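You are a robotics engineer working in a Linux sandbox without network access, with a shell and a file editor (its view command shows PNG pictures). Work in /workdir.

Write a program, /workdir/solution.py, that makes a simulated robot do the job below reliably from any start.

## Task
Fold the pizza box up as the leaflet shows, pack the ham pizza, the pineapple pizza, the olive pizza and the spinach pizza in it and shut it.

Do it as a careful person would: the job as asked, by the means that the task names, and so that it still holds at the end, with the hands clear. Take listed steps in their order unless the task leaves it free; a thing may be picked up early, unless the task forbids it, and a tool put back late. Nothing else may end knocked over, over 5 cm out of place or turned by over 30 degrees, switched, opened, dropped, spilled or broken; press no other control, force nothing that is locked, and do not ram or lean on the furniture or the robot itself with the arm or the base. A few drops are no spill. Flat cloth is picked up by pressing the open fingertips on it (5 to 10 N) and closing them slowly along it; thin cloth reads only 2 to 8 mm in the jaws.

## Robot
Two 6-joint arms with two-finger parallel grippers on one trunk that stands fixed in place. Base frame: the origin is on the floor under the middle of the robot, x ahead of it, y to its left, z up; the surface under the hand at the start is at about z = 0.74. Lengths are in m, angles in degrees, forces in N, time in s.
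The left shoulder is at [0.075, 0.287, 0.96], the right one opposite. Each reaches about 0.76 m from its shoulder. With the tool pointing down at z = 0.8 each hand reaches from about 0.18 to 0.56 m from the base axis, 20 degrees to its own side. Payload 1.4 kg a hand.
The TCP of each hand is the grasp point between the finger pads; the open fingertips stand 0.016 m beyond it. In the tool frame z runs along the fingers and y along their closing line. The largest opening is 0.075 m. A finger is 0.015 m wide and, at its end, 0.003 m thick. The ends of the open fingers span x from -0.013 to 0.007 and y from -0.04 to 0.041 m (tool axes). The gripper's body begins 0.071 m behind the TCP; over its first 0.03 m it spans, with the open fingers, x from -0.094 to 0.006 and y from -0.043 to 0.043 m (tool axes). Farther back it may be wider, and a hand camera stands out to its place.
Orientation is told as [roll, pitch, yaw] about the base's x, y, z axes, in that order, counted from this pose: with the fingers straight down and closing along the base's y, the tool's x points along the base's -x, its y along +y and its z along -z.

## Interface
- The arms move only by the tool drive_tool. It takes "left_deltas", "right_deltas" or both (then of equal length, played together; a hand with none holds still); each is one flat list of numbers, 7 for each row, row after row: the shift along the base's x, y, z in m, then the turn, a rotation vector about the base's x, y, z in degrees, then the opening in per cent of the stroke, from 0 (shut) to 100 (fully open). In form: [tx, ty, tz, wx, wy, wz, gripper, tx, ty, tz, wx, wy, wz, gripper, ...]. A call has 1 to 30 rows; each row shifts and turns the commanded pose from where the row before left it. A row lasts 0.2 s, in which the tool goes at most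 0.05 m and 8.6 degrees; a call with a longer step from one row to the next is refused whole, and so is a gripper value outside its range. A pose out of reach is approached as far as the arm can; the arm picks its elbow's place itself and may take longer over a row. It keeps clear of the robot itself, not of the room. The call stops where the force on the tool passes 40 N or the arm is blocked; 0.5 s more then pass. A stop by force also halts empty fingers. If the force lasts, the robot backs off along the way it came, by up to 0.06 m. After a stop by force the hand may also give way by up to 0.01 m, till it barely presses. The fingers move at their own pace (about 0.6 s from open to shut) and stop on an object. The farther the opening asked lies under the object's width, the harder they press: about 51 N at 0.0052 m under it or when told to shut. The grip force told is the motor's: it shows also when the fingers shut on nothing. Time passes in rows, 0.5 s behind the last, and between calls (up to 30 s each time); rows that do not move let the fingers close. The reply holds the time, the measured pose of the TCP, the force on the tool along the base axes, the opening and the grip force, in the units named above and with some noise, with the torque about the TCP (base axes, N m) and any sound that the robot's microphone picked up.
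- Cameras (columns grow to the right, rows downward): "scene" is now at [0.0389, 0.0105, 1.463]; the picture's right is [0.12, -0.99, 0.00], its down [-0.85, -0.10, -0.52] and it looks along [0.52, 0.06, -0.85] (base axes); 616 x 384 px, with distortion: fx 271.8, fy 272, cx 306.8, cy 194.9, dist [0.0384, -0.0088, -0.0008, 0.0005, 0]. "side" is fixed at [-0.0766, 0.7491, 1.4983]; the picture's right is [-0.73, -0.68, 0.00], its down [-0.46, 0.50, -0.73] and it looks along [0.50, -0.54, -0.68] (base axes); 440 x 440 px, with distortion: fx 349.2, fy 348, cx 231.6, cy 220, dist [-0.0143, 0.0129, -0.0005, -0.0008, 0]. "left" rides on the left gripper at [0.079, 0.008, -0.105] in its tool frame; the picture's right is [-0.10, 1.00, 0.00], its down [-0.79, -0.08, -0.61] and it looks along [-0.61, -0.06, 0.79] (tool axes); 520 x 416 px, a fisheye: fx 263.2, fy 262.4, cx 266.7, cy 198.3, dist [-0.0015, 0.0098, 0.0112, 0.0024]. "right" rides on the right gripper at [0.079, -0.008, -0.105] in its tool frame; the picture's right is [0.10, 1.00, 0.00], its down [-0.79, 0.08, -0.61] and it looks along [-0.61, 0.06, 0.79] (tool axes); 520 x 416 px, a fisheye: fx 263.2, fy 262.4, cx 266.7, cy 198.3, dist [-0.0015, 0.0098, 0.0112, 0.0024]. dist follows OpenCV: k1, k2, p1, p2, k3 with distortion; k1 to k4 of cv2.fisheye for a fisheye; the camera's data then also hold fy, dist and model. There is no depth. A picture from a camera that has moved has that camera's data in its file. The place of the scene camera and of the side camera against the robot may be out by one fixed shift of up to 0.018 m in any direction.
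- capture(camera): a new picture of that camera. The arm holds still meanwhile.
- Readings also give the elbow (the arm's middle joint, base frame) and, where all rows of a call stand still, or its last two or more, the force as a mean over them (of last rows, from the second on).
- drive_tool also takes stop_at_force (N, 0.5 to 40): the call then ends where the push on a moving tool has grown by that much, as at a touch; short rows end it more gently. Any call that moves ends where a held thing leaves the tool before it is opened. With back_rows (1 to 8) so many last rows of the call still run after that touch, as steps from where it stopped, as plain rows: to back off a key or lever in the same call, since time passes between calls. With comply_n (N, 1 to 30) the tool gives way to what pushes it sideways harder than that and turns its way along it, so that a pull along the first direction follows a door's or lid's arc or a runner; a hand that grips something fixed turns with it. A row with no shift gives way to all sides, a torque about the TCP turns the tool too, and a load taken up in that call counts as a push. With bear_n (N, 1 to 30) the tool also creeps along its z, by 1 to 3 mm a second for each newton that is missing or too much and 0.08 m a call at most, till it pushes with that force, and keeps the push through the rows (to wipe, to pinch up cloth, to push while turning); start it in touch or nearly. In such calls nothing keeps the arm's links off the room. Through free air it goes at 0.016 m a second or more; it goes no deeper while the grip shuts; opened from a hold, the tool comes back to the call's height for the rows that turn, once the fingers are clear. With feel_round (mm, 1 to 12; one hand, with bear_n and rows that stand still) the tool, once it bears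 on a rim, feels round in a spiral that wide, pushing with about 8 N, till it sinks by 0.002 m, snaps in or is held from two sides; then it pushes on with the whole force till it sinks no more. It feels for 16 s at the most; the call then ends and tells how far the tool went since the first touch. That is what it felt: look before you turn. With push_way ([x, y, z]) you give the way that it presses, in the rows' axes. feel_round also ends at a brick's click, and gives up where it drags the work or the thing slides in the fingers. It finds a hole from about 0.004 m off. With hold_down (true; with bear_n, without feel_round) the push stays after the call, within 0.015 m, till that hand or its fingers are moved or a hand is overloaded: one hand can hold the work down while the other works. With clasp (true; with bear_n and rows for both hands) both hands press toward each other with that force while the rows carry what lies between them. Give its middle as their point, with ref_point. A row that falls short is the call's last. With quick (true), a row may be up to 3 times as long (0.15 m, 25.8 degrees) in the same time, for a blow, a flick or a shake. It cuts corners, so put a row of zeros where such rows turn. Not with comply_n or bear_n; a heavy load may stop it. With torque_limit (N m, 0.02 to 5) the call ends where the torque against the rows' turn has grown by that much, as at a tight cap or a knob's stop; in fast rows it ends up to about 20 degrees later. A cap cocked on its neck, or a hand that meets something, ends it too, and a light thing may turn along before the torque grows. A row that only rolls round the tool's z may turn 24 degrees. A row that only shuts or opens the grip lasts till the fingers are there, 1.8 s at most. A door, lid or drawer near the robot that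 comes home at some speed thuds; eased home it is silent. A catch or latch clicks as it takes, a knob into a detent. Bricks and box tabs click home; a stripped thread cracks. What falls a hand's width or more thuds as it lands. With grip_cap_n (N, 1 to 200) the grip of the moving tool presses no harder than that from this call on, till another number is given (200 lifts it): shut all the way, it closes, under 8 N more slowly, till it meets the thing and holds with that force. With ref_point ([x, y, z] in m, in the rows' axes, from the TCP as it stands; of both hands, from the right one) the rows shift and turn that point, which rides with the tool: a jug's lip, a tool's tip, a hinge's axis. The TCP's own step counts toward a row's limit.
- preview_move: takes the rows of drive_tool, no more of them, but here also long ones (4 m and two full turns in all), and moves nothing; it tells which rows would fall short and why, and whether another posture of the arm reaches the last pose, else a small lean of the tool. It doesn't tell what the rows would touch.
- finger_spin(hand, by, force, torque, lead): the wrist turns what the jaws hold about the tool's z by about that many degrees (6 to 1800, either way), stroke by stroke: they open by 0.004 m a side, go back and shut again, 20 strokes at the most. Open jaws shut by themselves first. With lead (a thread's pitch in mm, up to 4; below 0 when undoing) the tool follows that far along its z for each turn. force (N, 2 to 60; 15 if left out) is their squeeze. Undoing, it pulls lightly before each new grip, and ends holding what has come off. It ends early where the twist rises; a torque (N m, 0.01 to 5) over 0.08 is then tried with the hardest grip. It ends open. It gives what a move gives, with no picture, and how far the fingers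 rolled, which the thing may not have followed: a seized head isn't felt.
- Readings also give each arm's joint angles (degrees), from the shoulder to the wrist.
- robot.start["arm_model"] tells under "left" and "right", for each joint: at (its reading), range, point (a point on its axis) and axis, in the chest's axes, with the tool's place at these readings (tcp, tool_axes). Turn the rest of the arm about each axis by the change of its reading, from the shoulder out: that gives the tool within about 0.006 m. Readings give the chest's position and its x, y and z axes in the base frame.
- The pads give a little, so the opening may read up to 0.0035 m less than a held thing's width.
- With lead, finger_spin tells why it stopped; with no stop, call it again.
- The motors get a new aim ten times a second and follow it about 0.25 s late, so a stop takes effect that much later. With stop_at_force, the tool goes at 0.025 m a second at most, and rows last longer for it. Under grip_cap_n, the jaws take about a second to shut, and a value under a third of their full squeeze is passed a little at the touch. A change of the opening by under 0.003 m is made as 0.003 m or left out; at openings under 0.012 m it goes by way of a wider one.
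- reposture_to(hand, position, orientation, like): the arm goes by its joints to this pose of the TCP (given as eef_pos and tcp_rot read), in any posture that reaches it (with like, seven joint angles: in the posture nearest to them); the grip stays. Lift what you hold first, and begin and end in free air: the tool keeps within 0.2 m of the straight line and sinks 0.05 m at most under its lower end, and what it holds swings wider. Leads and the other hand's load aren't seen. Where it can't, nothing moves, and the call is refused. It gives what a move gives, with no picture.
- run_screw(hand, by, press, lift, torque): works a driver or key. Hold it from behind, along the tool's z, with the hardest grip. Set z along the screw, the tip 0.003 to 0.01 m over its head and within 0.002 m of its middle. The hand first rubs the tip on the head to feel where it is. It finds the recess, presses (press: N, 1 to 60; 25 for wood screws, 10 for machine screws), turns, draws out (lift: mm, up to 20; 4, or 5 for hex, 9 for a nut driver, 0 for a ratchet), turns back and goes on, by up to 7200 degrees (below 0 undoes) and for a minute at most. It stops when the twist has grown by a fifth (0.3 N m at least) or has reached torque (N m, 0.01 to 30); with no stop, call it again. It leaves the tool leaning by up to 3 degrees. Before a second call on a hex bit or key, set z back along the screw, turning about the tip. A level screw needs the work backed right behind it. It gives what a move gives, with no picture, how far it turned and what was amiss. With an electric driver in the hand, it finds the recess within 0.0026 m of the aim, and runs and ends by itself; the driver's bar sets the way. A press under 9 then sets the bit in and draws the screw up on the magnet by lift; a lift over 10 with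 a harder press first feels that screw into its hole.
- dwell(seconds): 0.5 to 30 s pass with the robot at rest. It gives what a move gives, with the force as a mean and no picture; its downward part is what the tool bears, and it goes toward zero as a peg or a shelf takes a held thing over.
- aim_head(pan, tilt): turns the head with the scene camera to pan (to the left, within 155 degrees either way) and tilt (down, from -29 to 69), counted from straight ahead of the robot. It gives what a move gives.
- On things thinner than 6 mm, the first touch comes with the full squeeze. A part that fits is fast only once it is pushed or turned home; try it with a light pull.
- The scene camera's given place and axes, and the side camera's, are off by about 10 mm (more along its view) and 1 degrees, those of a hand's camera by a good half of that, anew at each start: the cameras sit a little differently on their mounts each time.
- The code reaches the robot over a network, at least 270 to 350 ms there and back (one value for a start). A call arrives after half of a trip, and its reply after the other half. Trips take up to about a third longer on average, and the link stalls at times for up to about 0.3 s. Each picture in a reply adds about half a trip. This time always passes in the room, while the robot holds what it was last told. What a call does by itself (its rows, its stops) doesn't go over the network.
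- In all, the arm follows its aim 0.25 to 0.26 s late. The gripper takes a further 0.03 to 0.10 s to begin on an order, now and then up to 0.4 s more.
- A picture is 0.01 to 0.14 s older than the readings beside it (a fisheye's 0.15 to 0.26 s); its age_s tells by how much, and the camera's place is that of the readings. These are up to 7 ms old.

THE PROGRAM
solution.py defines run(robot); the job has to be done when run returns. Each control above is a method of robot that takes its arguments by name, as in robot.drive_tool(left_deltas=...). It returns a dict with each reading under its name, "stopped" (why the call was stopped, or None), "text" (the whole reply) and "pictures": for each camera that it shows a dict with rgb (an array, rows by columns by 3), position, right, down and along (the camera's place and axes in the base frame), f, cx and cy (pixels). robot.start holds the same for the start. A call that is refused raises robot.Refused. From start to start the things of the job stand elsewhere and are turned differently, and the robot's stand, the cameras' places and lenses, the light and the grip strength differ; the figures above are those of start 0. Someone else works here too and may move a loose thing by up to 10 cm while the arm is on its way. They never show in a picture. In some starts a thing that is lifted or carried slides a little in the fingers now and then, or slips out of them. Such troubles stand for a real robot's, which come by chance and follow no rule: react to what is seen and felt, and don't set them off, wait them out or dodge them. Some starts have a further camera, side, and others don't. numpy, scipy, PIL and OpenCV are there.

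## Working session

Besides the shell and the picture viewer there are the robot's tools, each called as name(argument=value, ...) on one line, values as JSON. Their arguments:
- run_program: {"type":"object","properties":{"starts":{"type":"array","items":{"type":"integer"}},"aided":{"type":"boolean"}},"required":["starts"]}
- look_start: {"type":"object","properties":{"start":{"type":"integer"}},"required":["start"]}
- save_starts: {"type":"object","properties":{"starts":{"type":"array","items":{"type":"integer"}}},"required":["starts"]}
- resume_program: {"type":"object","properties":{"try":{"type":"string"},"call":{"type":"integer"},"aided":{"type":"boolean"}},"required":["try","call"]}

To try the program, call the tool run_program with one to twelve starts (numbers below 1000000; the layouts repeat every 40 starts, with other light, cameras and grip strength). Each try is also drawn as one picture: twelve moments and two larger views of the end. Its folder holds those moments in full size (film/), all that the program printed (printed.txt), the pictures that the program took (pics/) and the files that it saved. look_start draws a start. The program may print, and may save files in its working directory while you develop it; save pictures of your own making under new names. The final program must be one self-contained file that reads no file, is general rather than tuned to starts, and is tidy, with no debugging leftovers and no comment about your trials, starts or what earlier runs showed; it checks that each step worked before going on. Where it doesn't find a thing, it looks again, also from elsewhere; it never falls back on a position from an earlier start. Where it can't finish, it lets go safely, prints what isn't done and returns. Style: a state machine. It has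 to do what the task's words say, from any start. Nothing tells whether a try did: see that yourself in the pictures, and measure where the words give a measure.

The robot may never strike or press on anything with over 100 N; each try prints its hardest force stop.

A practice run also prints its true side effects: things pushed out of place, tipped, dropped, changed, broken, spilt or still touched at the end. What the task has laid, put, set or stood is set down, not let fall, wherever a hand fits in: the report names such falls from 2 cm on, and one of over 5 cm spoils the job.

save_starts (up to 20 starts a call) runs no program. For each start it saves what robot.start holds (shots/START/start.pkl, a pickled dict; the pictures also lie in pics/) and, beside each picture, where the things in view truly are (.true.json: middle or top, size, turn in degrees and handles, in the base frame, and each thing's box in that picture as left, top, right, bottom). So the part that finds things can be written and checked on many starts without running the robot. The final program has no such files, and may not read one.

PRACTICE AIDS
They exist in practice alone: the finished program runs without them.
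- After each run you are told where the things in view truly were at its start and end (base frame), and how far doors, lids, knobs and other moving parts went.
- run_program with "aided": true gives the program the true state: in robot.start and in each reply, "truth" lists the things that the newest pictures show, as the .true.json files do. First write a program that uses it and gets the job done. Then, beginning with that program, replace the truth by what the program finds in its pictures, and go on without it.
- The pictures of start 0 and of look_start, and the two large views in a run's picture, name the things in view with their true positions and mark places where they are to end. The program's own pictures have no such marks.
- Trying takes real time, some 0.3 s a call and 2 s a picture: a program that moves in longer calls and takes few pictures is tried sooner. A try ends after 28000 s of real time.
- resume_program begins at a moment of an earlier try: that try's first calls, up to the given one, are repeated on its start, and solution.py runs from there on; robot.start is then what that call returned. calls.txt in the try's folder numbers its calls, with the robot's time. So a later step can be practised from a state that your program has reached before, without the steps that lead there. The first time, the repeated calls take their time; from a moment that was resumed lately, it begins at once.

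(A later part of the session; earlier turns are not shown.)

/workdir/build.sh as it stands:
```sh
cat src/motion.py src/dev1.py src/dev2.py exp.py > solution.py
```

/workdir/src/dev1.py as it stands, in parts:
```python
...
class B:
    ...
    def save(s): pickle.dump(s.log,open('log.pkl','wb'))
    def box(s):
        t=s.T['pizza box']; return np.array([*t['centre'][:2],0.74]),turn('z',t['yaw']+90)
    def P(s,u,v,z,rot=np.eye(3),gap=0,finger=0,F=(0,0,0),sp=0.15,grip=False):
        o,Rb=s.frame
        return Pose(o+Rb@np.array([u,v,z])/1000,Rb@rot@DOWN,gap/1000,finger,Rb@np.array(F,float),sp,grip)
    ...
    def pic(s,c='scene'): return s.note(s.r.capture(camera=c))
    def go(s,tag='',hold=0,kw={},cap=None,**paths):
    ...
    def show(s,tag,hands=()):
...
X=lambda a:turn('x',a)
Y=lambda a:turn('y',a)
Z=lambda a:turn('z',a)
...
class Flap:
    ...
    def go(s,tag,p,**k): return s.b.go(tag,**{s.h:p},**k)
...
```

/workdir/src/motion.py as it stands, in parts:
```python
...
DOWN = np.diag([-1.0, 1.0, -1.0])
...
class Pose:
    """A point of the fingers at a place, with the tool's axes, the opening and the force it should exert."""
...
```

View /workdir/tmp/m.png

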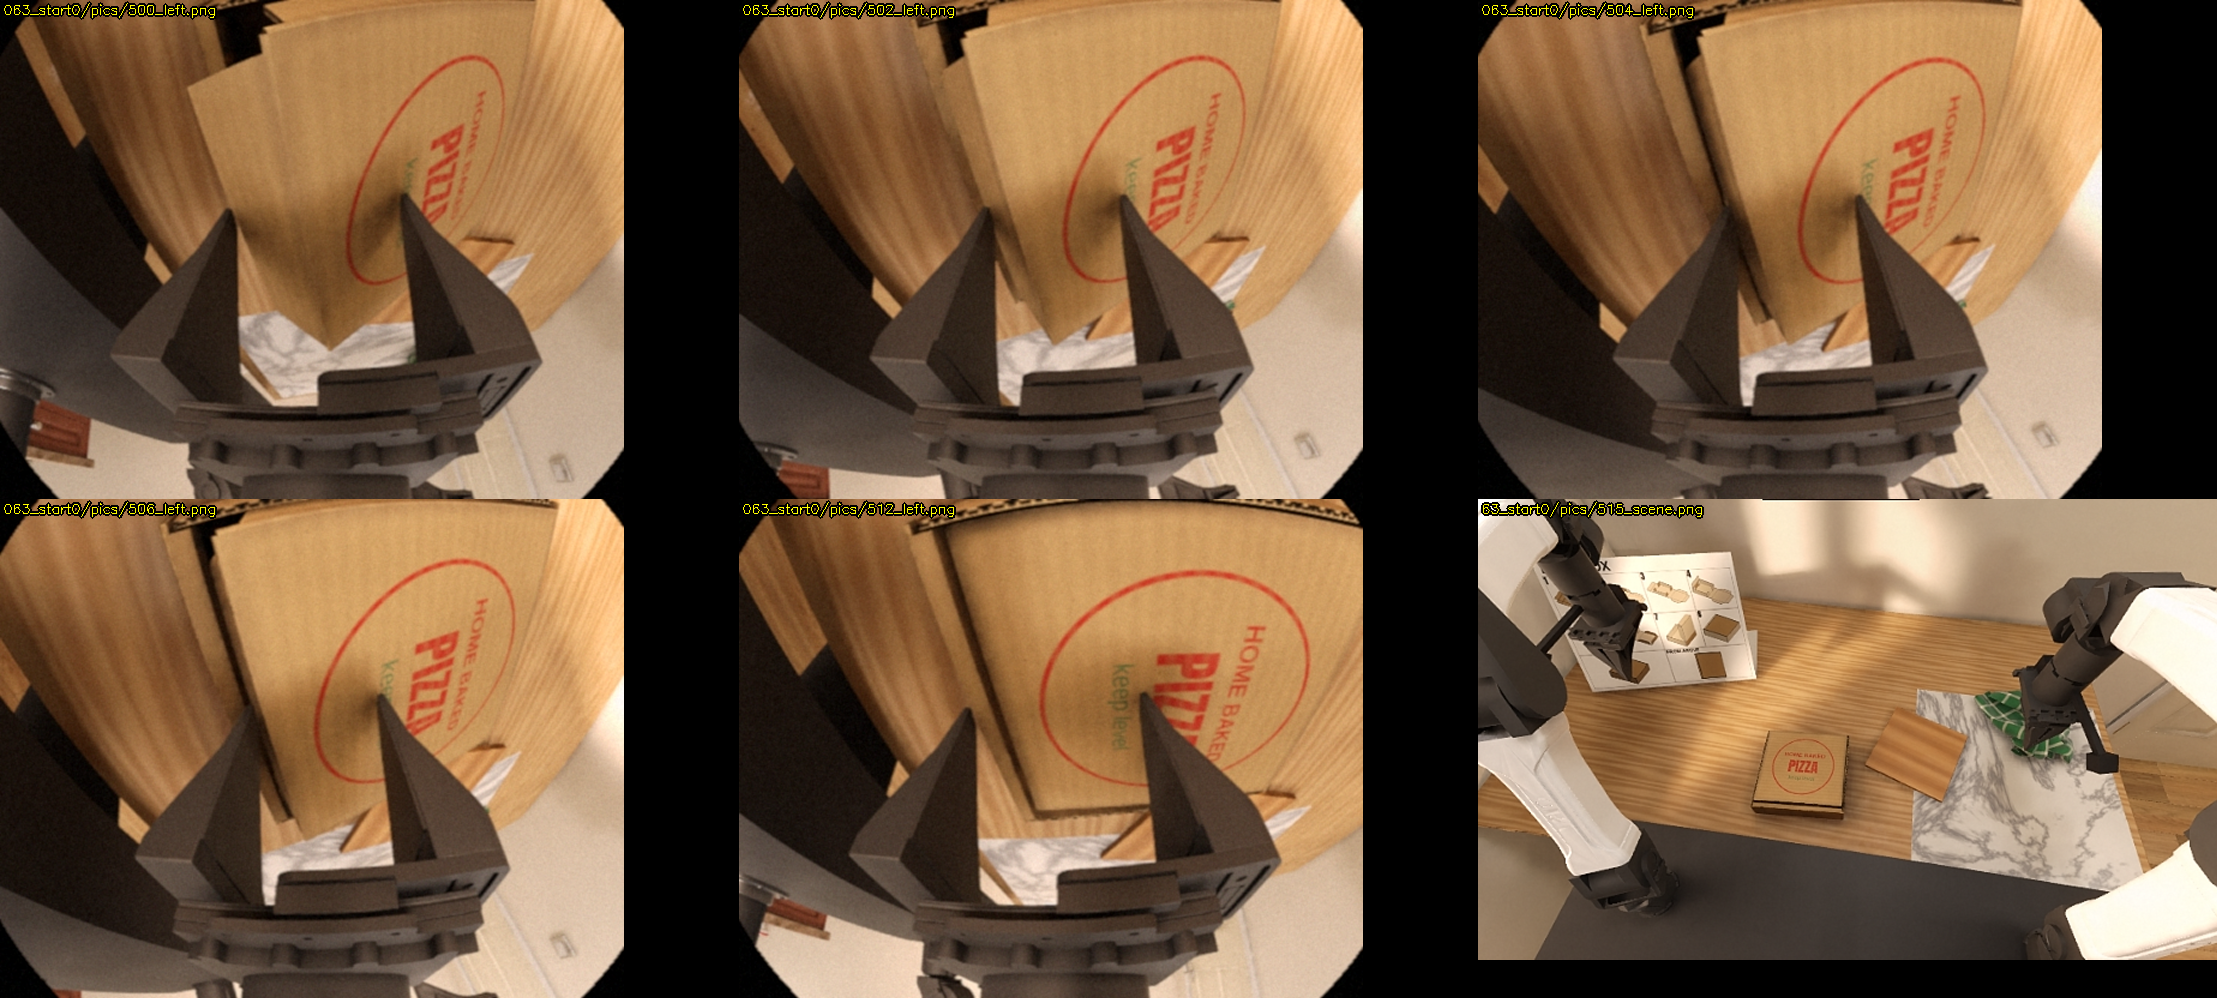

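```bash
cd /workdir && cat > exp.py <<'E'
def run(robot):
    b=B(robot); b.frame=b.box(); b.strict=False
    o=b.frame[0].copy(); b.frame=(np.array([0.0,o[1],0.74]),np.eye(3)); P=b.P
    park={'left':Pose([0.25,0.45,0.98],DOWN,0.075),'right':Pose([0.25,-0.45,0.98],DOWN,0.075)}
    b.go('',**park,hold=2); b.pic(); b.pic('left'); b.pic('right')
    x=max(1000*o[0],350)
    views=[(x+40,40,170,Z(-90)@Y(10)),(x+40,40,90,Z(-90)),(x-60,30,100,Z(-90)@Y(-10)),(x+120,40,110,X(0)@Y(-25)@Z(-90)),(x+20,20,120,Y(15)@Z(-90)),
           (x+20,60,100,Z(-45)),(x-20,0,150,Y(8)),(x,70,70,Y(0)),(x,-70,70,Y(-5)),(x,0,110,X(30)),(x,0,110,X(-30)),(x+90,0,120,Y(-10)),(x,0,120,Z(45)),(x,-20,120,Z(90)@Y(-5))]
    for u,v,z,R in views:
        b.go('',left=P(u,v,z,R,75),hold=4); b.pic('left')
    b.go('',left=park['left'],hold=1)
    b.frame=(np.array([0.0,min(o[1],0.13),0.74]),np.eye(3))
    views=[(x,-80,170,Z(90)@Y(-5)),(x,-60,90,Z(90)@Y(-15)),(x,-40,100,Z(60)@Y(-15)),(x,-70,100,Z(30)@Y(-10)),(x,-50,100,X(25)),(x-40,-60,120,X(25)@Z(130)),(x,-50,100,X(25)@Z(160)),(x+30,-100,140,Z(35)@Y(-24))]
    for u,v,z,R in views:
        b.go('',right=P(u,v,z,R,75),hold=4); b.pic('right')
    c=np.mean([t['centre'] for n,t in b.T.items() if n.endswith(' pizza')],0)
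    b.go('',right=Pose(c+[-0.03,-0.03,0.16],Z(45)@DOWN,0.075),hold=4); b.pic('right')
    b.go('',right=Pose(c+[0,0,0.09],Z(35)@Y(-24)@DOWN,0.075),hold=4); b.pic('right')
    b.go('',right=Pose(c+[0,0,0.09],Z(35)@Y(-24)@DOWN,0.0),hold=4); b.pic('right')
    b.go('',right=park['right'],hold=1); b.pic(); b.show('end')
    b.save()
E
sh build.sh
```

```text
(no output)
```

run_program(starts=[0,4,7,10,14,17,20,22,26,29,33,38], aided=true)

```text
start 0: the program ran to its end; ended at 109 s after 57 calls; force stops 0; side effects: none; picture: runs/064_start0/film.png
truly, at the start (base frame, m): pizza box middle [0.373, 0.142, 0.741], turned -92.0 degrees; ham pizza middle [0.41, -0.065, 0.759], turned 70.0 degrees; pizza box inside top [0.374, 0.142, 0.743], turned -92.0 degrees; pineapple pizza middle [0.379, -0.15, 0.759], turned 140.0 degrees; olive pizza middle [0.494, -0.096, 0.759], turned -150.0 degrees; spinach pizza middle [0.463, -0.181, 0.759], turned -80.0 degrees; small beech board middle [0.437, -0.123, 0.745], turned 70.0 degrees; pizza box right front ear middle [0.254, 0.028, 0.741], turned to -0.0 degrees (shut 90.0, open 0.0); pizza box front wall middle [0.26, 0.146, 0.741], turned to -0.0 degrees (shut 90.0, open 0.0); pizza box wall top middle [0.232, 0.147, 0.741], turned to -0.0 degrees (shut 90.0, open 0.0); pizza box inner wall middle [0.205, 0.148, 0.741], turned to 0.0 degrees (shut 90.0, open 0.0); pizza box right side middle [0.369, 0.024, 0.741], turned to 0.0 degrees (shut 90.0, open 0.0); pizza box left front ear middle [0.262, 0.264, 0.741], turned to -0.0 degrees (shut 90.0, open 0.0); pizza box left side middle [0.376, 0.261, 0.741], turned to 0.0 degrees (shut 90.0, open 0.0); napkin middle [0.536, -0.398, 0.759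], its own corners [[0.519, -0.476, 0.741], [0.457, -0.378, 0.741], [0.627, -0.301, 0.741], [0.66, -0.479, 0.741]], 32% lying open; pizza box right back ear middle [0.482, 0.021, 0.741], turned to 0.0 degrees (shut 90.0, open 0.0)
truly, at the end (base frame, m): pizza box middle [0.373, 0.142, 0.741], turned -92.0 degrees; ham pizza middle [0.41, -0.065, 0.759], turned 70.0 degrees; pizza box inside top [0.374, 0.142, 0.743], turned -92.0 degrees; pineapple pizza middle [0.379, -0.15, 0.759], turned 140.0 degrees; olive pizza middle [0.494, -0.096, 0.759], turned -150.0 degrees; spinach pizza middle [0.463, -0.181, 0.759], turned -80.0 degrees; pizza box left front ear middle [0.262, 0.264, 0.741], turned to -0.0 degrees (shut 90.0, open 0.0); pizza box left side middle [0.376, 0.261, 0.741], turned to 0.0 degrees (shut 90.0, open 0.0); napkin middle [0.536, -0.398, 0.759], its own corners [[0.519, -0.476, 0.741], [0.457, -0.378, 0.741], [0.627, -0.301, 0.741], [0.66, -0.479, 0.741]], 32% lying open; pizza box wall top middle [0.232, 0.147, 0.741], turned to -0.0 degrees (shut 90.0, open 0.0); pizza box front wall middle [0.26, 0.146, 0.741], turned to -0.0 degrees (shut 90.0, open 0.0); pizza box left back ear middle [0.489, 0.257, 0.741], turned to 0.0 degrees (shut 90.0, open 0.0); pizza box inner wall middle [0.205, 0.148, 0.741], turned to 0.0 degrees (shut 90.0, open 0.0); box leaflet middle [0.638, 0.548, 0.873], turned -75.0 degrees
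truly, parts that move: pizza box right front ear turns from 90 (shut) to 0 (open) degrees: -0 at the start, -0 to -0 on the way, -0 at the end; pizza box front wall turns from 90 (shut) to 0 (open) degrees: -0 at the start, -0 to -0 on the way, -0 at the end; pizza box wall top turns from 90 (shut) to 0 (open) degrees: -0 at the start, -0 to -0 on the way, -0 at the end; pizza box inner wall turns from 90 (shut) to 0 (open) degrees: 0 at the start, 0 to 0 on the way, 0 at the end; pizza box right side turns from 90 (shut) to 0 (open) degrees: 0 at the start, 0 to 0 on the way, 0 at the end; pizza box left front ear turns from 90 (shut) to 0 (open) degrees: -0 at the start, -0 to -0 on the way, -0 at the end; pizza box left side turns from 90 (shut) to 0 (open) degrees: 0 at the start, 0 to 0 on the way, 0 at the end; pizza box right back ear turns from 90 (shut) to 0 (open) degrees: 0 at the start, 0 to 0 on the way, 0 at the end
57 end | 373 142 741 -2

start 4: the program ran to its end; ended at 108 s after 57 calls; force stops 0; side effects: none; picture: runs/064_start4/film.png
truly, at the start (base frame, m): pizza box middle [0.371, 0.069, 0.741], turned -98.0 degrees; ham pizza middle [0.463, -0.282, 0.759], turned -96.0 degrees; pizza box inside top [0.373, 0.069, 0.743], turned -98.0 degrees; pineapple pizza middle [0.472, -0.192, 0.759], turned -26.0 degrees; olive pizza middle [0.374, -0.273, 0.759], turned 44.0 degrees; spinach pizza middle [0.382, -0.184, 0.759], turned 114.0 degrees; pizza box front wall middle [0.259, 0.086, 0.741], turned to -0.0 degrees (shut 90.0, open 0.0); small beech board middle [0.423, -0.233, 0.745], turned -96.0 degrees; pizza box wall top middle [0.232, 0.09, 0.741], turned to -0.0 degrees (shut 90.0, open 0.0); pizza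 box inner wall middle [0.205, 0.094, 0.741], turned to -0.0 degrees (shut 90.0, open 0.0); pizza box left side middle [0.389, 0.186, 0.741], turned to 0.0 degrees (shut 90.0, open 0.0); pizza box left front ear middle [0.275, 0.203, 0.741], turned to -0.0 degrees (shut 90.0, open 0.0); pizza box right side middle [0.354, -0.047, 0.741], turned to 0.0 degrees (shut 90.0, open 0.0); pizza box right front ear middle [0.24, -0.03, 0.741], turned to -0.0 degrees (shut 90.0, open 0.0); pizza box back wall middle [0.483, 0.053, 0.741], turned to -0.0 degrees (shut 90.0, open 0.0); pizza box left back ear middle [0.5, 0.169, 0.741], turned to 0.0 degrees (shut 90.0, open 0.0)
truly, at the end (base frame, m): pizza box middle [0.371, 0.069, 0.741], turned -98.0 degrees; ham pizza middle [0.463, -0.282, 0.759], turned -96.0 degrees; pizza box inside top [0.373, 0.069, 0.743], turned -98.0 degrees; pineapple pizza middle [0.472, -0.192, 0.759], turned -26.0 degrees; olive pizza middle [0.374, -0.273, 0.759], turned 44.0 degrees; spinach pizza middle [0.382, -0.184, 0.759], turned 114.0 degrees; pizza box left front ear middle [0.275, 0.203, 0.741], turned to -0.0 degrees (shut 90.0, open 0.0); small beech board middle [0.423, -0.233, 0.745], turned -96.0 degrees; pizza box left side middle [0.389, 0.186, 0.741], turned to 0.0 degrees (shut 90.0, open 0.0); napkin middle [0.586, -0.498, 0.759], its own corners [[0.569, -0.576, 0.741], [0.507, -0.478, 0.741], [0.677, -0.401, 0.741], [0.71, -0.579, 0.741]], 32% lying open; box leaflet middle [0.638, 0.455, 0.873], turned -81.0 degrees; pizza box inner wall middle [0.205, 0.094, 0.741], turned to -0.0 degrees (shut 90.0, open 0.0); pizza box wall top middle [0.232, 0.09, 0.741], turned to -0.0 degrees (shut 90.0, open 0.0); pizza box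 front wall middle [0.259, 0.086, 0.741], turned to -0.0 degrees (shut 90.0, open 0.0)
truly, parts that move: pizza box front wall turns from 90 (shut) to 0 (open) degrees: -0 at the start, -0 to -0 on the way, -0 at the end; pizza box wall top turns from 90 (shut) to 0 (open) degrees: -0 at the start, -0 to -0 on the way, -0 at the end; pizza box inner wall turns from 90 (shut) to 0 (open) degrees: -0 at the start, -0 to -0 on the way, -0 at the end; pizza box left side turns from 90 (shut) to 0 (open) degrees: 0 at the start, 0 to 0 on the way, 0 at the end; pizza box left front ear turns from 90 (shut) to 0 (open) degrees: -0 at the start, -0 to -0 on the way, -0 at the end; pizza box right side turns from 90 (shut) to 0 (open) degrees: 0 at the start, 0 to 0 on the way, 0 at the end; pizza box right front ear turns from 90 (shut) to 0 (open) degrees: -0 at the start, -0 to -0 on the way, -0 at the end; pizza box back wall turns from 90 (shut) to 0 (open) degrees: -0 at the start, -0 to -0 on the way, -0 at the end
57 end | 371 69 741 -8

start 7: the program ran to its end; ended at 104 s after 57 calls; force stops 0; side effects: none; picture: runs/064_start7/film.png
truly, at the start (base frame, m): pizza box middle [0.293, 0.25, 0.741], turned -96.0 degrees; ham pizza middle [0.468, -0.015, 0.759], turned 41.0 degrees; pizza box inside top [0.295, 0.25, 0.743], turned -96.0 degrees; pineapple pizza middle [0.401, -0.075, 0.759], turned 111.0 degrees; olive pizza middle [0.528, -0.083, 0.759], turned -179.0 degrees; spinach pizza middle [0.46, -0.142, 0.759], turned -109.0 degrees; pizza box back wall middle [0.406, 0.237, 0.741], turned to -0.0 degrees (shut 90.0, open 0.0); pizza box right side middle [0.28, 0.132, 0.741], turned to 0.0 degrees (shut 90.0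, open 0.0); pizza box right back ear middle [0.392, 0.12, 0.741], turned to 0.0 degrees (shut 90.0, open 0.0); pizza box left side middle [0.306, 0.367, 0.741], turned to 0.0 degrees (shut 90.0, open 0.0); pizza box front wall middle [0.18, 0.262, 0.741], turned to -0.0 degrees (shut 90.0, open 0.0); pizza box left back ear middle [0.418, 0.355, 0.741], turned to 0.0 degrees (shut 90.0, open 0.0); pizza box right front ear middle [0.166, 0.145, 0.741], turned to -0.0 degrees (shut 90.0, open 0.0); pizza box lid middle [0.513, 0.225, 0.741], turned to 0.0 degrees (shut 90.0, open 0.0); pizza box wall top middle [0.153, 0.265, 0.741], turned to -0.0 degrees (shut 90.0, open 0.0); pizza box right lid wing middle [0.504, 0.117, 0.741], turned to 0.0 degrees (shut 90.0, open 0.0)
truly, at the end (base frame, m): pizza box middle [0.293, 0.25, 0.741], turned -96.0 degrees; ham pizza middle [0.468, -0.015, 0.759], turned 41.0 degrees; pizza box inside top [0.295, 0.25, 0.743], turned -96.0 degrees; pineapple pizza middle [0.401, -0.075, 0.759], turned 111.0 degrees; olive pizza middle [0.528, -0.083, 0.759], turned -179.0 degrees; spinach pizza middle [0.46, -0.142, 0.759], turned -109.0 degrees; pizza box left front ear middle [0.192, 0.38, 0.741], turned to -0.0 degrees (shut 90.0, open 0.0); pizza box left side middle [0.306, 0.367, 0.741], turned to 0.0 degrees (shut 90.0, open 0.0); pizza box left back ear middle [0.418, 0.355, 0.741], turned to 0.0 degrees (shut 90.0, open 0.0); pizza box front wall middle [0.18, 0.262, 0.741], turned to -0.0 degrees (shut 90.0, open 0.0); pizza box wall top middle [0.153, 0.265, 0.741], turned to -0.0 degrees (shut 90.0, open 0.0); pizza box inner wall middle [0.127, 0.268, 0.741], turned to -0.0 degrees (shut 90.0, open 0.0); pizza box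 back wall middle [0.406, 0.237, 0.741], turned to -0.0 degrees (shut 90.0, open 0.0); napkin middle [0.536, -0.348, 0.759], its own corners [[0.519, -0.426, 0.741], [0.457, -0.328, 0.741], [0.628, -0.251, 0.741], [0.66, -0.429, 0.741]], 32% lying open; pizza box left lid wing middle [0.528, 0.332, 0.741], turned to 0.0 degrees (shut 90.0, open 0.0); pizza box right front ear middle [0.166, 0.145, 0.741], turned to -0.0 degrees (shut 90.0, open 0.0)
truly, parts that move: pizza box back wall turns from 90 (shut) to 0 (open) degrees: -0 at the start, -0 to -0 on the way, -0 at the end; pizza box right side turns from 90 (shut) to 0 (open) degrees: 0 at the start, 0 to 0 on the way, 0 at the end; pizza box right back ear turns from 90 (shut) to 0 (open) degrees: 0 at the start, 0 to 0 on the way, 0 at the end; pizza box left side turns from 90 (shut) to 0 (open) degrees: 0 at the start, 0 to 0 on the way, 0 at the end; pizza box front wall turns from 90 (shut) to 0 (open) degrees: -0 at the start, -0 to -0 on the way, -0 at the end; pizza box left back ear turns from 90 (shut) to 0 (open) degrees: 0 at the start, 0 to 0 on the way, 0 at the end; pizza box right front ear turns from 90 (shut) to 0 (open) degrees: -0 at the start, -0 to -0 on the way, -0 at the end; pizza box lid turns from 90 (shut) to 0 (open) degrees: 0 at the start, 0 to 0 on the way, 0 at the end
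57 end | 293 250 741 -6

start 10: the program ran to its end; ended at 102 s after 57 calls; force stops 0; side effects: none; picture: runs/064_start10/film.png
truly, at the start (base frame, m): pizza box middle [0.345, 0.14, 0.741], turned -117.0 degrees; ham pizza middle [0.301, -0.166, 0.759], turned 91.0 degrees; pizza box inside top [0.347, 0.14, 0.743], turned -117.0 degrees; pineapple pizza middle [0.302, -0.256, 0.759], turned 161.0 degrees; olive pizza middle [0.391, -0.165, 0.759], turned -129.0 degrees; spinach pizza middle [0.392, -0.255, 0.759], turned -59.0 degrees; small beech board middle [0.346, -0.21, 0.745], turned 91.0 degrees; pizza box right side middle [0.291, 0.035, 0.741], turned to 0.0 degrees (shut 90.0, open 0.0); pizza box back wall middle [0.446, 0.088, 0.741], turned to -0.0 degrees (shut 90.0, open 0.0); pizza box right back ear middle [0.391, -0.016, 0.741], turned to 0.0 degrees (shut 90.0, open 0.0); pizza box front wall middle [0.244, 0.192, 0.741], turned to -0.0 degrees (shut 90.0, open 0.0); pizza box right front ear middle [0.189, 0.088, 0.741], turned to -0.0 degrees (shut 90.0, open 0.0); pizza box wall top middle [0.22, 0.205, 0.741], turned to -0.0 degrees (shut 90.0, open 0.0); pizza box left side middle [0.399, 0.245, 0.741], turned to 0.0 degrees (shut 90.0, open 0.0); pizza box inner wall middle [0.196, 0.217, 0.741], turned to 0.0 degrees (shut 90.0, open 0.0); pizza box left back ear middle [0.499, 0.193, 0.741], turned to 0.0 degrees (shut 90.0, open 0.0)
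truly, at the end (base frame, m): pizza box middle [0.345, 0.14, 0.741], turned -117.0 degrees; ham pizza middle [0.301, -0.166, 0.759], turned 91.0 degrees; pizza box inside top [0.347, 0.14, 0.743], turned -117.0 degrees; pineapple pizza middle [0.302, -0.256, 0.759], turned 161.0 degrees; olive pizza middle [0.391, -0.165, 0.759], turned -129.0 degrees; spinach pizza middle [0.392, -0.255, 0.759], turned -59.0 degrees; pizza box left front ear middle [0.297, 0.298, 0.741], turned to -0.0 degrees (shut 90.0, open 0.0); pizza box inner wall middle [0.196, 0.217, 0.741], turned to 0.0 degrees (shut 90.0, open 0.0); pizza box wall top middle [0.22, 0.205, 0.741], turned to -0.0 degrees (shut 90.0, open 0.0); pizza box left side middle [0.399, 0.245, 0.741], turned to 0.0 degrees (shut 90.0, open 0.0); pizza box front wall middle [0.244, 0.192, 0.741], turned to -0.0 degrees (shut 90.0, open 0.0); small beech board middle [0.346, -0.21, 0.745], turned 91.0 degrees; napkin middle [0.536, -0.448, 0.759], its own corners [[0.519, -0.526, 0.741], [0.457, -0.428, 0.741], [0.627, -0.351, 0.741], [0.66, -0.529, 0.741]], 32% lying open; box leaflet middle [0.618, 0.482, 0.873], turned -93.0 degrees; pizza box left back ear middle [0.499, 0.193, 0.741], turned to 0.0 degrees (shut 90.0, open 0.0); pizza box right front ear middle [0.189, 0.088, 0.741], turned to -0.0 degrees (shut 90.0, open 0.0)
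truly, parts that move: pizza box right side turns from 90 (shut) to 0 (open) degrees: 0 at the start, 0 to 0 on the way, 0 at the end; pizza box back wall turns from 90 (shut) to 0 (open) degrees: -0 at the start, -0 to -0 on the way, -0 at the end; pizza box right back ear turns from 90 (shut) to 0 (open) degrees: 0 at the start, 0 to 0 on the way, 0 at the end; pizza box front wall turns from 90 (shut) to 0 (open) degrees: -0 at the start, -0 to -0 on the way, -0 at the end; pizza box right front ear turns from 90 (shut) to 0 (open) degrees: -0 at the start, -0 to -0 on the way, -0 at the end; pizza box wall top turns from 90 (shut) to 0 (open) degrees: -0 at the start, -0 to -0 on the way, -0 at the end; pizza box left side turns from 90 (shut) to 0 (open) degrees: 0 at the start, 0 to 0 on the way, 0 at the end; pizza box inner wall turns from 90 (shut) to 0 (open) degrees: 0 at the start, 0 to 0 on the way, 0 at the end
57 end | 345 140 741 -27

start 14: the program ran to its end; ended at 107 s after 57 calls; force stops 0; side effects: none; picture: runs/064_start14/film.png
truly, at the start (base frame, m): pizza box middle [0.369, 0.044, 0.741], turned -71.0 degrees; ham pizza middle [0.454, -0.258, 0.759], turned -70.0 degrees; pizza box inside top [0.37, 0.044, 0.743], turned -71.0 degrees; pineapple pizza middle [0.423, -0.174, 0.759], turned 0.0 degrees; olive pizza middle [0.37, -0.289, 0.759], turned 70.0 degrees; spinach pizza middle [0.338, -0.205, 0.759], turned 140.0 degrees; pizza box front wall middle [0.262, 0.007, 0.741], turned to -0.0 degrees (shut 90.0, open 0.0); pizza box wall top middle [0.236, -0.002, 0.741], turned to -0.0 degrees (shut 90.0, open 0.0); small beech board middle [0.396, -0.232, 0.745], turned -70.0 degrees; pizza box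 inner wall middle [0.21, -0.011, 0.741], turned to 0.0 degrees (shut 90.0, open 0.0); pizza box left front ear middle [0.221, 0.118, 0.741], turned to -0.0 degrees (shut 90.0, open 0.0); pizza box left side middle [0.33, 0.155, 0.741], turned to 0.0 degrees (shut 90.0, open 0.0); pizza box right front ear middle [0.299, -0.105, 0.741], turned to -0.0 degrees (shut 90.0, open 0.0); pizza box right side middle [0.407, -0.068, 0.741], turned to 0.0 degrees (shut 90.0, open 0.0); pizza box back wall middle [0.476, 0.081, 0.741], turned to -0.0 degrees (shut 90.0, open 0.0); pizza box left back ear middle [0.437, 0.192, 0.741], turned to 0.0 degrees (shut 90.0, open 0.0)
truly, at the end (base frame, m): pizza box middle [0.369, 0.044, 0.741], turned -71.0 degrees; ham pizza middle [0.454, -0.258, 0.759], turned -70.0 degrees; pizza box inside top [0.37, 0.044, 0.743], turned -71.0 degrees; pineapple pizza middle [0.423, -0.174, 0.759], turned 0.0 degrees; olive pizza middle [0.37, -0.289, 0.759], turned 70.0 degrees; spinach pizza middle [0.338, -0.205, 0.759], turned 140.0 degrees; small beech board middle [0.396, -0.232, 0.745], turned -70.0 degrees; napkin middle [0.536, -0.498, 0.759], its own corners [[0.519, -0.576, 0.741], [0.457, -0.478, 0.741], [0.627, -0.401, 0.741], [0.66, -0.579, 0.741]], 32% lying open; pizza box left side middle [0.33, 0.155, 0.741], turned to 0.0 degrees (shut 90.0, open 0.0); pizza box left back ear middle [0.437, 0.192, 0.741], turned to 0.0 degrees (shut 90.0, open 0.0); pizza box left front ear middle [0.221, 0.118, 0.741], turned to -0.0 degrees (shut 90.0, open 0.0); pizza box right front ear middle [0.299, -0.105, 0.741], turned to -0.0 degrees (shut 90.0, open 0.0)
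truly, parts that move: pizza box front wall turns from 90 (shut) to 0 (open) degrees: -0 at the start, -0 to -0 on the way, -0 at the end; pizza box wall top turns from 90 (shut) to 0 (open) degrees: -0 at the start, -0 to -0 on the way, -0 at the end; pizza box inner wall turns from 90 (shut) to 0 (open) degrees: 0 at the start, 0 to 0 on the way, 0 at the end; pizza box left front ear turns from 90 (shut) to 0 (open) degrees: -0 at the start, -0 to -0 on the way, -0 at the end; pizza box left side turns from 90 (shut) to 0 (open) degrees: 0 at the start, 0 to 0 on the way, 0 at the end; pizza box right front ear turns from 90 (shut) to 0 (open) degrees: -0 at the start, -0 to -0 on the way, -0 at the end; pizza box right side turns from 90 (shut) to 0 (open) degrees: 0 at the start, 0 to 0 on the way, 0 at the end; pizza box back wall turns from 90 (shut) to 0 (open) degrees: -0 at the start, -0 to -0 on the way, -0 at the end
57 end | 369 44 741 19

start 17: the program ran to its end; ended at 103 s after 57 calls; force stops 0; side effects: none; picture: runs/064_start17/film.png
truly, at the start (base frame, m): pizza box middle [0.33, 0.206, 0.741], turned -86.0 degrees; ham pizza middle [0.404, -0.111, 0.759], turned -95.0 degrees; pizza box inside top [0.332, 0.206, 0.743], turned -86.0 degrees; pineapple pizza middle [0.412, -0.022, 0.759], turned -25.0 degrees; olive pizza middle [0.314, -0.103, 0.759], turned 45.0 degrees; spinach pizza middle [0.323, -0.013, 0.759], turned 115.0 degrees; small beech board middle [0.363, -0.062, 0.745], turned -95.0 degrees; pizza box left side middle [0.321, 0.324, 0.741], turned to 0.0 degrees (shut 90.0, open 0.0); pizza box front wall middle [0.217, 0.198, 0.741], turned to -0.0 degrees (shut 90.0, open 0.0); pizza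 box right side middle [0.339, 0.088, 0.741], turned to 0.0 degrees (shut 90.0, open 0.0); pizza box back wall middle [0.443, 0.215, 0.741], turned to -0.0 degrees (shut 90.0, open 0.0); pizza box wall top middle [0.19, 0.195, 0.741], turned to -0.0 degrees (shut 90.0, open 0.0); pizza box left front ear middle [0.207, 0.315, 0.741], turned to -0.0 degrees (shut 90.0, open 0.0); pizza box right front ear middle [0.225, 0.08, 0.741], turned to -0.0 degrees (shut 90.0, open 0.0); pizza box left back ear middle [0.434, 0.333, 0.741], turned to 0.0 degrees (shut 90.0, open 0.0); pizza box inner wall middle [0.163, 0.193, 0.741], turned to 0.0 degrees (shut 90.0, open 0.0)
truly, at the end (base frame, m): pizza box middle [0.33, 0.206, 0.741], turned -86.0 degrees; ham pizza middle [0.404, -0.111, 0.759], turned -95.0 degrees; pizza box inside top [0.332, 0.206, 0.743], turned -86.0 degrees; pineapple pizza middle [0.412, -0.022, 0.759], turned -25.0 degrees; olive pizza middle [0.314, -0.103, 0.759], turned 45.0 degrees; spinach pizza middle [0.323, -0.013, 0.759], turned 115.0 degrees; pizza box left front ear middle [0.207, 0.315, 0.741], turned to -0.0 degrees (shut 90.0, open 0.0); pizza box left side middle [0.321, 0.324, 0.741], turned to 0.0 degrees (shut 90.0, open 0.0); pizza box left back ear middle [0.434, 0.333, 0.741], turned to 0.0 degrees (shut 90.0, open 0.0); pizza box front wall middle [0.217, 0.198, 0.741], turned to -0.0 degrees (shut 90.0, open 0.0); box leaflet middle [0.531, 0.622, 0.873], turned -73.0 degrees; pizza box wall top middle [0.19, 0.195, 0.741], turned to -0.0 degrees (shut 90.0, open 0.0); pizza box inner wall middle [0.163, 0.193, 0.741], turned to 0.0 degrees (shut 90.0, open 0.0); napkin middle [0.536, -0.348, 0.759], its own corners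 [[0.519, -0.426, 0.741], [0.457, -0.328, 0.741], [0.627, -0.251, 0.741], [0.66, -0.429, 0.741]], 32% lying open; pizza box back wall middle [0.443, 0.215, 0.741], turned to -0.0 degrees (shut 90.0, open 0.0); pizza box left lid wing middle [0.546, 0.331, 0.741], turned to 0.0 degrees (shut 90.0, open 0.0)
truly, parts that move: pizza box left side turns from 90 (shut) to 0 (open) degrees: 0 at the start, 0 to 0 on the way, 0 at the end; pizza box front wall turns from 90 (shut) to 0 (open) degrees: -0 at the start, -0 to -0 on the way, -0 at the end; pizza box right side turns from 90 (shut) to 0 (open) degrees: 0 at the start, 0 to 0 on the way, 0 at the end; pizza box back wall turns from 90 (shut) to 0 (open) degrees: -0 at the start, -0 to -0 on the way, -0 at the end; pizza box wall top turns from 90 (shut) to 0 (open) degrees: -0 at the start, -0 to -0 on the way, -0 at the end; pizza box left front ear turns from 90 (shut) to 0 (open) degrees: -0 at the start, -0 to -0 on the way, -0 at the end; pizza box right front ear turns from 90 (shut) to 0 (open) degrees: -0 at the start, -0 to -0 on the way, -0 at the end; pizza box left back ear turns from 90 (shut) to 0 (open) degrees: 0 at the start, 0 to 0 on the way, 0 at the end
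57 end | 330 206 741 4

start 20: the program ran to its end; ended at 108 s after 57 calls; force stops 0; side effects: mini pizza2 broken; picture: runs/064_start20/film.png
truly, at the start (base frame, m): pizza box middle [0.394, 0.307, 0.741], turned -98.0 degrees; ham pizza middle [0.514, 0.022, 0.759], turned 7.0 degrees; pizza box inside top [0.396, 0.307, 0.743], turned -98.0 degrees; pineapple pizza middle [0.425, 0.011, 0.759], turned 77.0 degrees; olive pizza middle [0.525, -0.067, 0.759], turned 147.0 degrees; spinach pizza middle [0.436, -0.078, 0.759], turned -143.0 degrees; pizza box front wall middle [0.282, 0.324, 0.741], turned to -0.0 degrees (shut 90.0, open 0.0); pizza box right front ear middle [0.264, 0.207, 0.741], turned to -0.0 degrees (shut 90.0, open 0.0); pizza box wall top middle [0.255, 0.328, 0.741], turned to -0.0 degrees (shut 90.0, open 0.0); pizza box inner wall middle [0.228, 0.332, 0.741], turned to 0.0 degrees (shut 90.0, open 0.0); pizza box right side middle [0.377, 0.191, 0.741], turned to 0.0 degrees (shut 90.0, open 0.0); pizza box left front ear middle [0.298, 0.441, 0.741], turned to -0.0 degrees (shut 90.0, open 0.0); pizza box left side middle [0.411, 0.424, 0.741], turned to 0.0 degrees (shut 90.0, open 0.0); pizza box back wall middle [0.506, 0.291, 0.741], turned to -0.0 degrees (shut 90.0, open 0.0); pizza box right back ear middle [0.489, 0.174, 0.741], turned to 0.0 degrees (shut 90.0, open 0.0); pizza box left back ear middle [0.523, 0.408, 0.741], turned to 0.0 degrees (shut 90.0, open 0.0)
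truly, at the end (base frame, m): pizza box middle [0.394, 0.307, 0.741], turned -98.0 degrees; ham pizza middle [0.514, 0.022, 0.759], turned 7.0 degrees; pizza box inside top [0.396, 0.307, 0.743], turned -98.0 degrees; pineapple pizza middle [0.426, 0.011, 0.754], turned 77.0 degrees; olive pizza middle [0.525, -0.067, 0.759], turned 147.0 degrees; spinach pizza middle [0.436, -0.078, 0.759], turned -143.0 degrees; pizza box left front ear middle [0.298, 0.441, 0.741], turned to -0.0 degrees (shut 90.0, open 0.0); pizza box inner wall middle [0.228, 0.332, 0.741], turned to 0.0 degrees (shut 90.0, open 0.0); pizza box wall top middle [0.255, 0.328, 0.741], turned to -0.0 degrees (shut 90.0, open 0.0); pizza box front wall middle [0.282, 0.324, 0.741], turned to -0.0 degrees (shut 90.0, open 0.0); pizza box left side middle [0.411, 0.424, 0.741], turned to 0.0 degrees (shut 90.0, open 0.0); pizza box right front ear middle [0.264, 0.207, 0.741], turned to -0.0 degrees (shut 90.0, open 0.0); pizza box left back ear middle [0.523, 0.408, 0.741], turned to 0.0 degrees (shut 90.0, open 0.0); pizza box right side middle [0.377, 0.191, 0.741], turned to 0.0 degrees (shut 90.0, open 0.0); pizza box back wall middle [0.506, 0.291, 0.741], turned to -0.0 degrees (shut 90.0, open 0.0); box leaflet middle [0.593, 0.651, 0.873], turned -90.0 degrees
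truly, parts that move: pizza box front wall turns from 90 (shut) to 0 (open) degrees: -0 at the start, -0 to -0 on the way, -0 at the end; pizza box right front ear turns from 90 (shut) to 0 (open) degrees: -0 at the start, -0 to -0 on the way, -0 at the end; pizza box wall top turns from 90 (shut) to 0 (open) degrees: -0 at the start, -0 to -0 on the way, -0 at the end; pizza box inner wall turns from 90 (shut) to 0 (open) degrees: 0 at the start, 0 to 0 on the way, 0 at the end; pizza box right side turns from 90 (shut) to 0 (open) degrees: 0 at the start, 0 to 0 on the way, 0 at the end; pizza box left front ear turns from 90 (shut) to 0 (open) degrees: -0 at the start, -0 to -0 on the way, -0 at the end; pizza box left side turns from 90 (shut) to 0 (open) degrees: 0 at the start, 0 to 0 on the way, 0 at the end; pizza box back wall turns from 90 (shut) to 0 (open) degrees: -0 at the start, -0 to -0 on the way, -0 at the end
STOP stopped in row 9 (right hand): the arm was blocked (hand on something outside); the commanded pose is now the measured one []
57 end | 394 307 741 -8

start 22: the program ran to its end; ended at 105 s after 57 calls; force stops 0; side effects: none; picture: runs/064_start22/film.png
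truly, at the start (base frame, m): pizza box middle [0.36, 0.225, 0.741], turned -84.0 degrees; ham pizza middle [0.358, -0.09, 0.759], turned -180.0 degrees; pizza box inside top [0.362, 0.226, 0.743], turned -84.0 degrees; pineapple pizza middle [0.448, -0.09, 0.759], turned -110.0 degrees; olive pizza middle [0.358, 0.0, 0.759], turned -40.0 degrees; spinach pizza middle [0.448, 0.0, 0.759], turned 30.0 degrees; small beech board middle [0.403, -0.045, 0.745], turned -180.0 degrees; pizza box right front ear middle [0.258, 0.096, 0.741], turned to -0.0 degrees (shut 90.0, open 0.0); pizza box right side middle [0.372, 0.108, 0.741], turned to 0.0 degrees (shut 90.0, open 0.0); pizza box front wall middle [0.248, 0.214, 0.741], turned to -0.0 degrees (shut 90.0, open 0.0); pizza box wall top middle [0.22, 0.211, 0.741], turned to -0.0 degrees (shut 90.0, open 0.0); pizza box inner wall middle [0.194, 0.208, 0.741], turned to -0.0 degrees (shut 90.0, open 0.0); pizza box right back ear middle [0.484, 0.119, 0.741], turned to 0.0 degrees (shut 90.0, open 0.0); pizza box left front ear middle [0.234, 0.331, 0.741], turned to -0.0 degrees (shut 90.0, open 0.0); pizza box left side middle [0.348, 0.343, 0.741], turned to 0.0 degrees (shut 90.0, open 0.0); pizza box back wall middle [0.473, 0.237, 0.741], turned to -0.0 degrees (shut 90.0, open 0.0)
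truly, at the end (base frame, m): pizza box middle [0.36, 0.225, 0.741], turned -84.0 degrees; ham pizza middle [0.358, -0.09, 0.759], turned -180.0 degrees; pizza box inside top [0.362, 0.226, 0.743], turned -84.0 degrees; pineapple pizza middle [0.448, -0.09, 0.759], turned -110.0 degrees; olive pizza middle [0.358, 0.0, 0.759], turned -40.0 degrees; spinach pizza middle [0.448, 0.0, 0.759], turned 30.0 degrees; pizza box left front ear middle [0.234, 0.331, 0.741], turned to -0.0 degrees (shut 90.0, open 0.0); pizza box left side middle [0.348, 0.343, 0.741], turned to 0.0 degrees (shut 90.0, open 0.0); pizza box left back ear middle [0.461, 0.354, 0.741], turned to 0.0 degrees (shut 90.0, open 0.0); pizza box front wall middle [0.248, 0.214, 0.741], turned to -0.0 degrees (shut 90.0, open 0.0); pizza box wall top middle [0.22, 0.211, 0.741], turned to -0.0 degrees (shut 90.0, open 0.0); pizza box inner wall middle [0.194, 0.208, 0.741], turned to -0.0 degrees (shut 90.0, open 0.0); box leaflet middle [0.583, 0.596, 0.873], turned -90.0 degrees; pizza box back wall middle [0.473, 0.237, 0.741], turned to -0.0 degrees (shut 90.0, open 0.0); napkin middle [0.586, -0.348, 0.759], its own corners [[0.569, -0.426, 0.741], [0.507, -0.328, 0.741], [0.677, -0.251, 0.741], [0.71, -0.429, 0.741]], 32% lying open; pizza box left lid wing middle [0.573, 0.356, 0.741], turned to 0.0 degrees (shut 90.0, open 0.0)
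truly, parts that move: pizza box right front ear turns from 90 (shut) to 0 (open) degrees: -0 at the start, -0 to -0 on the way, -0 at the end; pizza box right side turns from 90 (shut) to 0 (open) degrees: 0 at the start, 0 to 0 on the way, 0 at the end; pizza box front wall turns from 90 (shut) to 0 (open) degrees: -0 at the start, -0 to -0 on the way, -0 at the end; pizza box wall top turns from 90 (shut) to 0 (open) degrees: -0 at the start, -0 to -0 on the way, -0 at the end; pizza box inner wall turns from 90 (shut) to 0 (open) degrees: -0 at the start, -0 to -0 on the way, -0 at the end; pizza box right back ear turns from 90 (shut) to 0 (open) degrees: 0 at the start, 0 to 0 on the way, 0 at the end; pizza box left front ear turns from 90 (shut) to 0 (open) degrees: -0 at the start, -0 to -0 on the way, -0 at the end; pizza box left side turns from 90 (shut) to 0 (open) degrees: 0 at the start, 0 to 0 on the way, 0 at the end
57 end | 360 225 741 6

start 26: the program ran to its end; ended at 106 s after 57 calls; force stops 0; side effects: none; picture: runs/064_start26/film.png
truly, at the start (base frame, m): pizza box middle [0.379, 0.2, 0.741], turned -106.0 degrees; ham pizza middle [0.477, -0.109, 0.759], turned 102.0 degrees; pizza box inside top [0.381, 0.199, 0.743], turned -106.0 degrees; pineapple pizza middle [0.495, -0.197, 0.759], turned 172.0 degrees; olive pizza middle [0.565, -0.091, 0.759], turned -118.0 degrees; spinach pizza middle [0.583, -0.179, 0.759], turned -48.0 degrees; pizza box right side middle [0.347, 0.086, 0.741], turned to 0.0 degrees (shut 90.0, open 0.0); pizza box right front ear middle [0.237, 0.118, 0.741], turned to -0.0 degrees (shut 90.0, open 0.0); pizza box front wall middle [0.27, 0.231, 0.741], turned to -0.0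 degrees (shut 90.0, open 0.0); pizza box wall top middle [0.244, 0.238, 0.741], turned to -0.0 degrees (shut 90.0, open 0.0); pizza box inner wall middle [0.218, 0.245, 0.741], turned to -0.0 degrees (shut 90.0, open 0.0); pizza box right back ear middle [0.456, 0.056, 0.741], turned to 0.0 degrees (shut 90.0, open 0.0); pizza box back wall middle [0.488, 0.169, 0.741], turned to -0.0 degrees (shut 90.0, open 0.0); pizza box left side middle [0.411, 0.314, 0.741], turned to 0.0 degrees (shut 90.0, open 0.0); pizza box left front ear middle [0.301, 0.345, 0.741], turned to -0.0 degrees (shut 90.0, open 0.0); pizza box left back ear middle [0.52, 0.283, 0.741], turned to 0.0 degrees (shut 90.0, open 0.0)
truly, at the end (base frame, m): pizza box middle [0.379, 0.2, 0.741], turned -106.0 degrees; ham pizza middle [0.477, -0.109, 0.759], turned 102.0 degrees; pizza box inside top [0.381, 0.199, 0.743], turned -106.0 degrees; pineapple pizza middle [0.495, -0.197, 0.759], turned 172.0 degrees; olive pizza middle [0.565, -0.091, 0.759], turned -118.0 degrees; spinach pizza middle [0.583, -0.179, 0.759], turned -48.0 degrees; pizza box left front ear middle [0.301, 0.345, 0.741], turned to -0.0 degrees (shut 90.0, open 0.0); pizza box inner wall middle [0.218, 0.245, 0.741], turned to -0.0 degrees (shut 90.0, open 0.0); pizza box wall top middle [0.244, 0.238, 0.741], turned to -0.0 degrees (shut 90.0, open 0.0); pizza box left side middle [0.411, 0.314, 0.741], turned to 0.0 degrees (shut 90.0, open 0.0); pizza box front wall middle [0.27, 0.231, 0.741], turned to -0.0 degrees (shut 90.0, open 0.0); pizza box left back ear middle [0.52, 0.283, 0.741], turned to 0.0 degrees (shut 90.0, open 0.0); pizza box right front ear middle [0.237, 0.118, 0.741], turned to -0.0 degrees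 (shut 90.0, open 0.0); pizza box back wall middle [0.488, 0.169, 0.741], turned to -0.0 degrees (shut 90.0, open 0.0)
truly, parts that move: pizza box right side turns from 90 (shut) to 0 (open) degrees: 0 at the start, 0 to 0 on the way, 0 at the end; pizza box right front ear turns from 90 (shut) to 0 (open) degrees: -0 at the start, -0 to -0 on the way, -0 at the end; pizza box front wall turns from 90 (shut) to 0 (open) degrees: -0 at the start, -0 to -0 on the way, -0 at the end; pizza box wall top turns from 90 (shut) to 0 (open) degrees: -0 at the start, -0 to -0 on the way, -0 at the end; pizza box inner wall turns from 90 (shut) to 0 (open) degrees: -0 at the start, -0 to -0 on the way, -0 at the end; pizza box right back ear turns from 90 (shut) to 0 (open) degrees: 0 at the start, 0 to 0 on the way, 0 at the end; pizza box back wall turns from 90 (shut) to 0 (open) degrees: -0 at the start, -0 to -0 on the way, -0 at the end; pizza box left side turns from 90 (shut) to 0 (open) degrees: 0 at the start, 0 to 0 on the way, 0 at the end
57 end | 379 200 741 -16

start 29: the program ran to its end; ended at 103 s after 57 calls; force stops 0; side effects: none; picture: runs/064_start29/film.png
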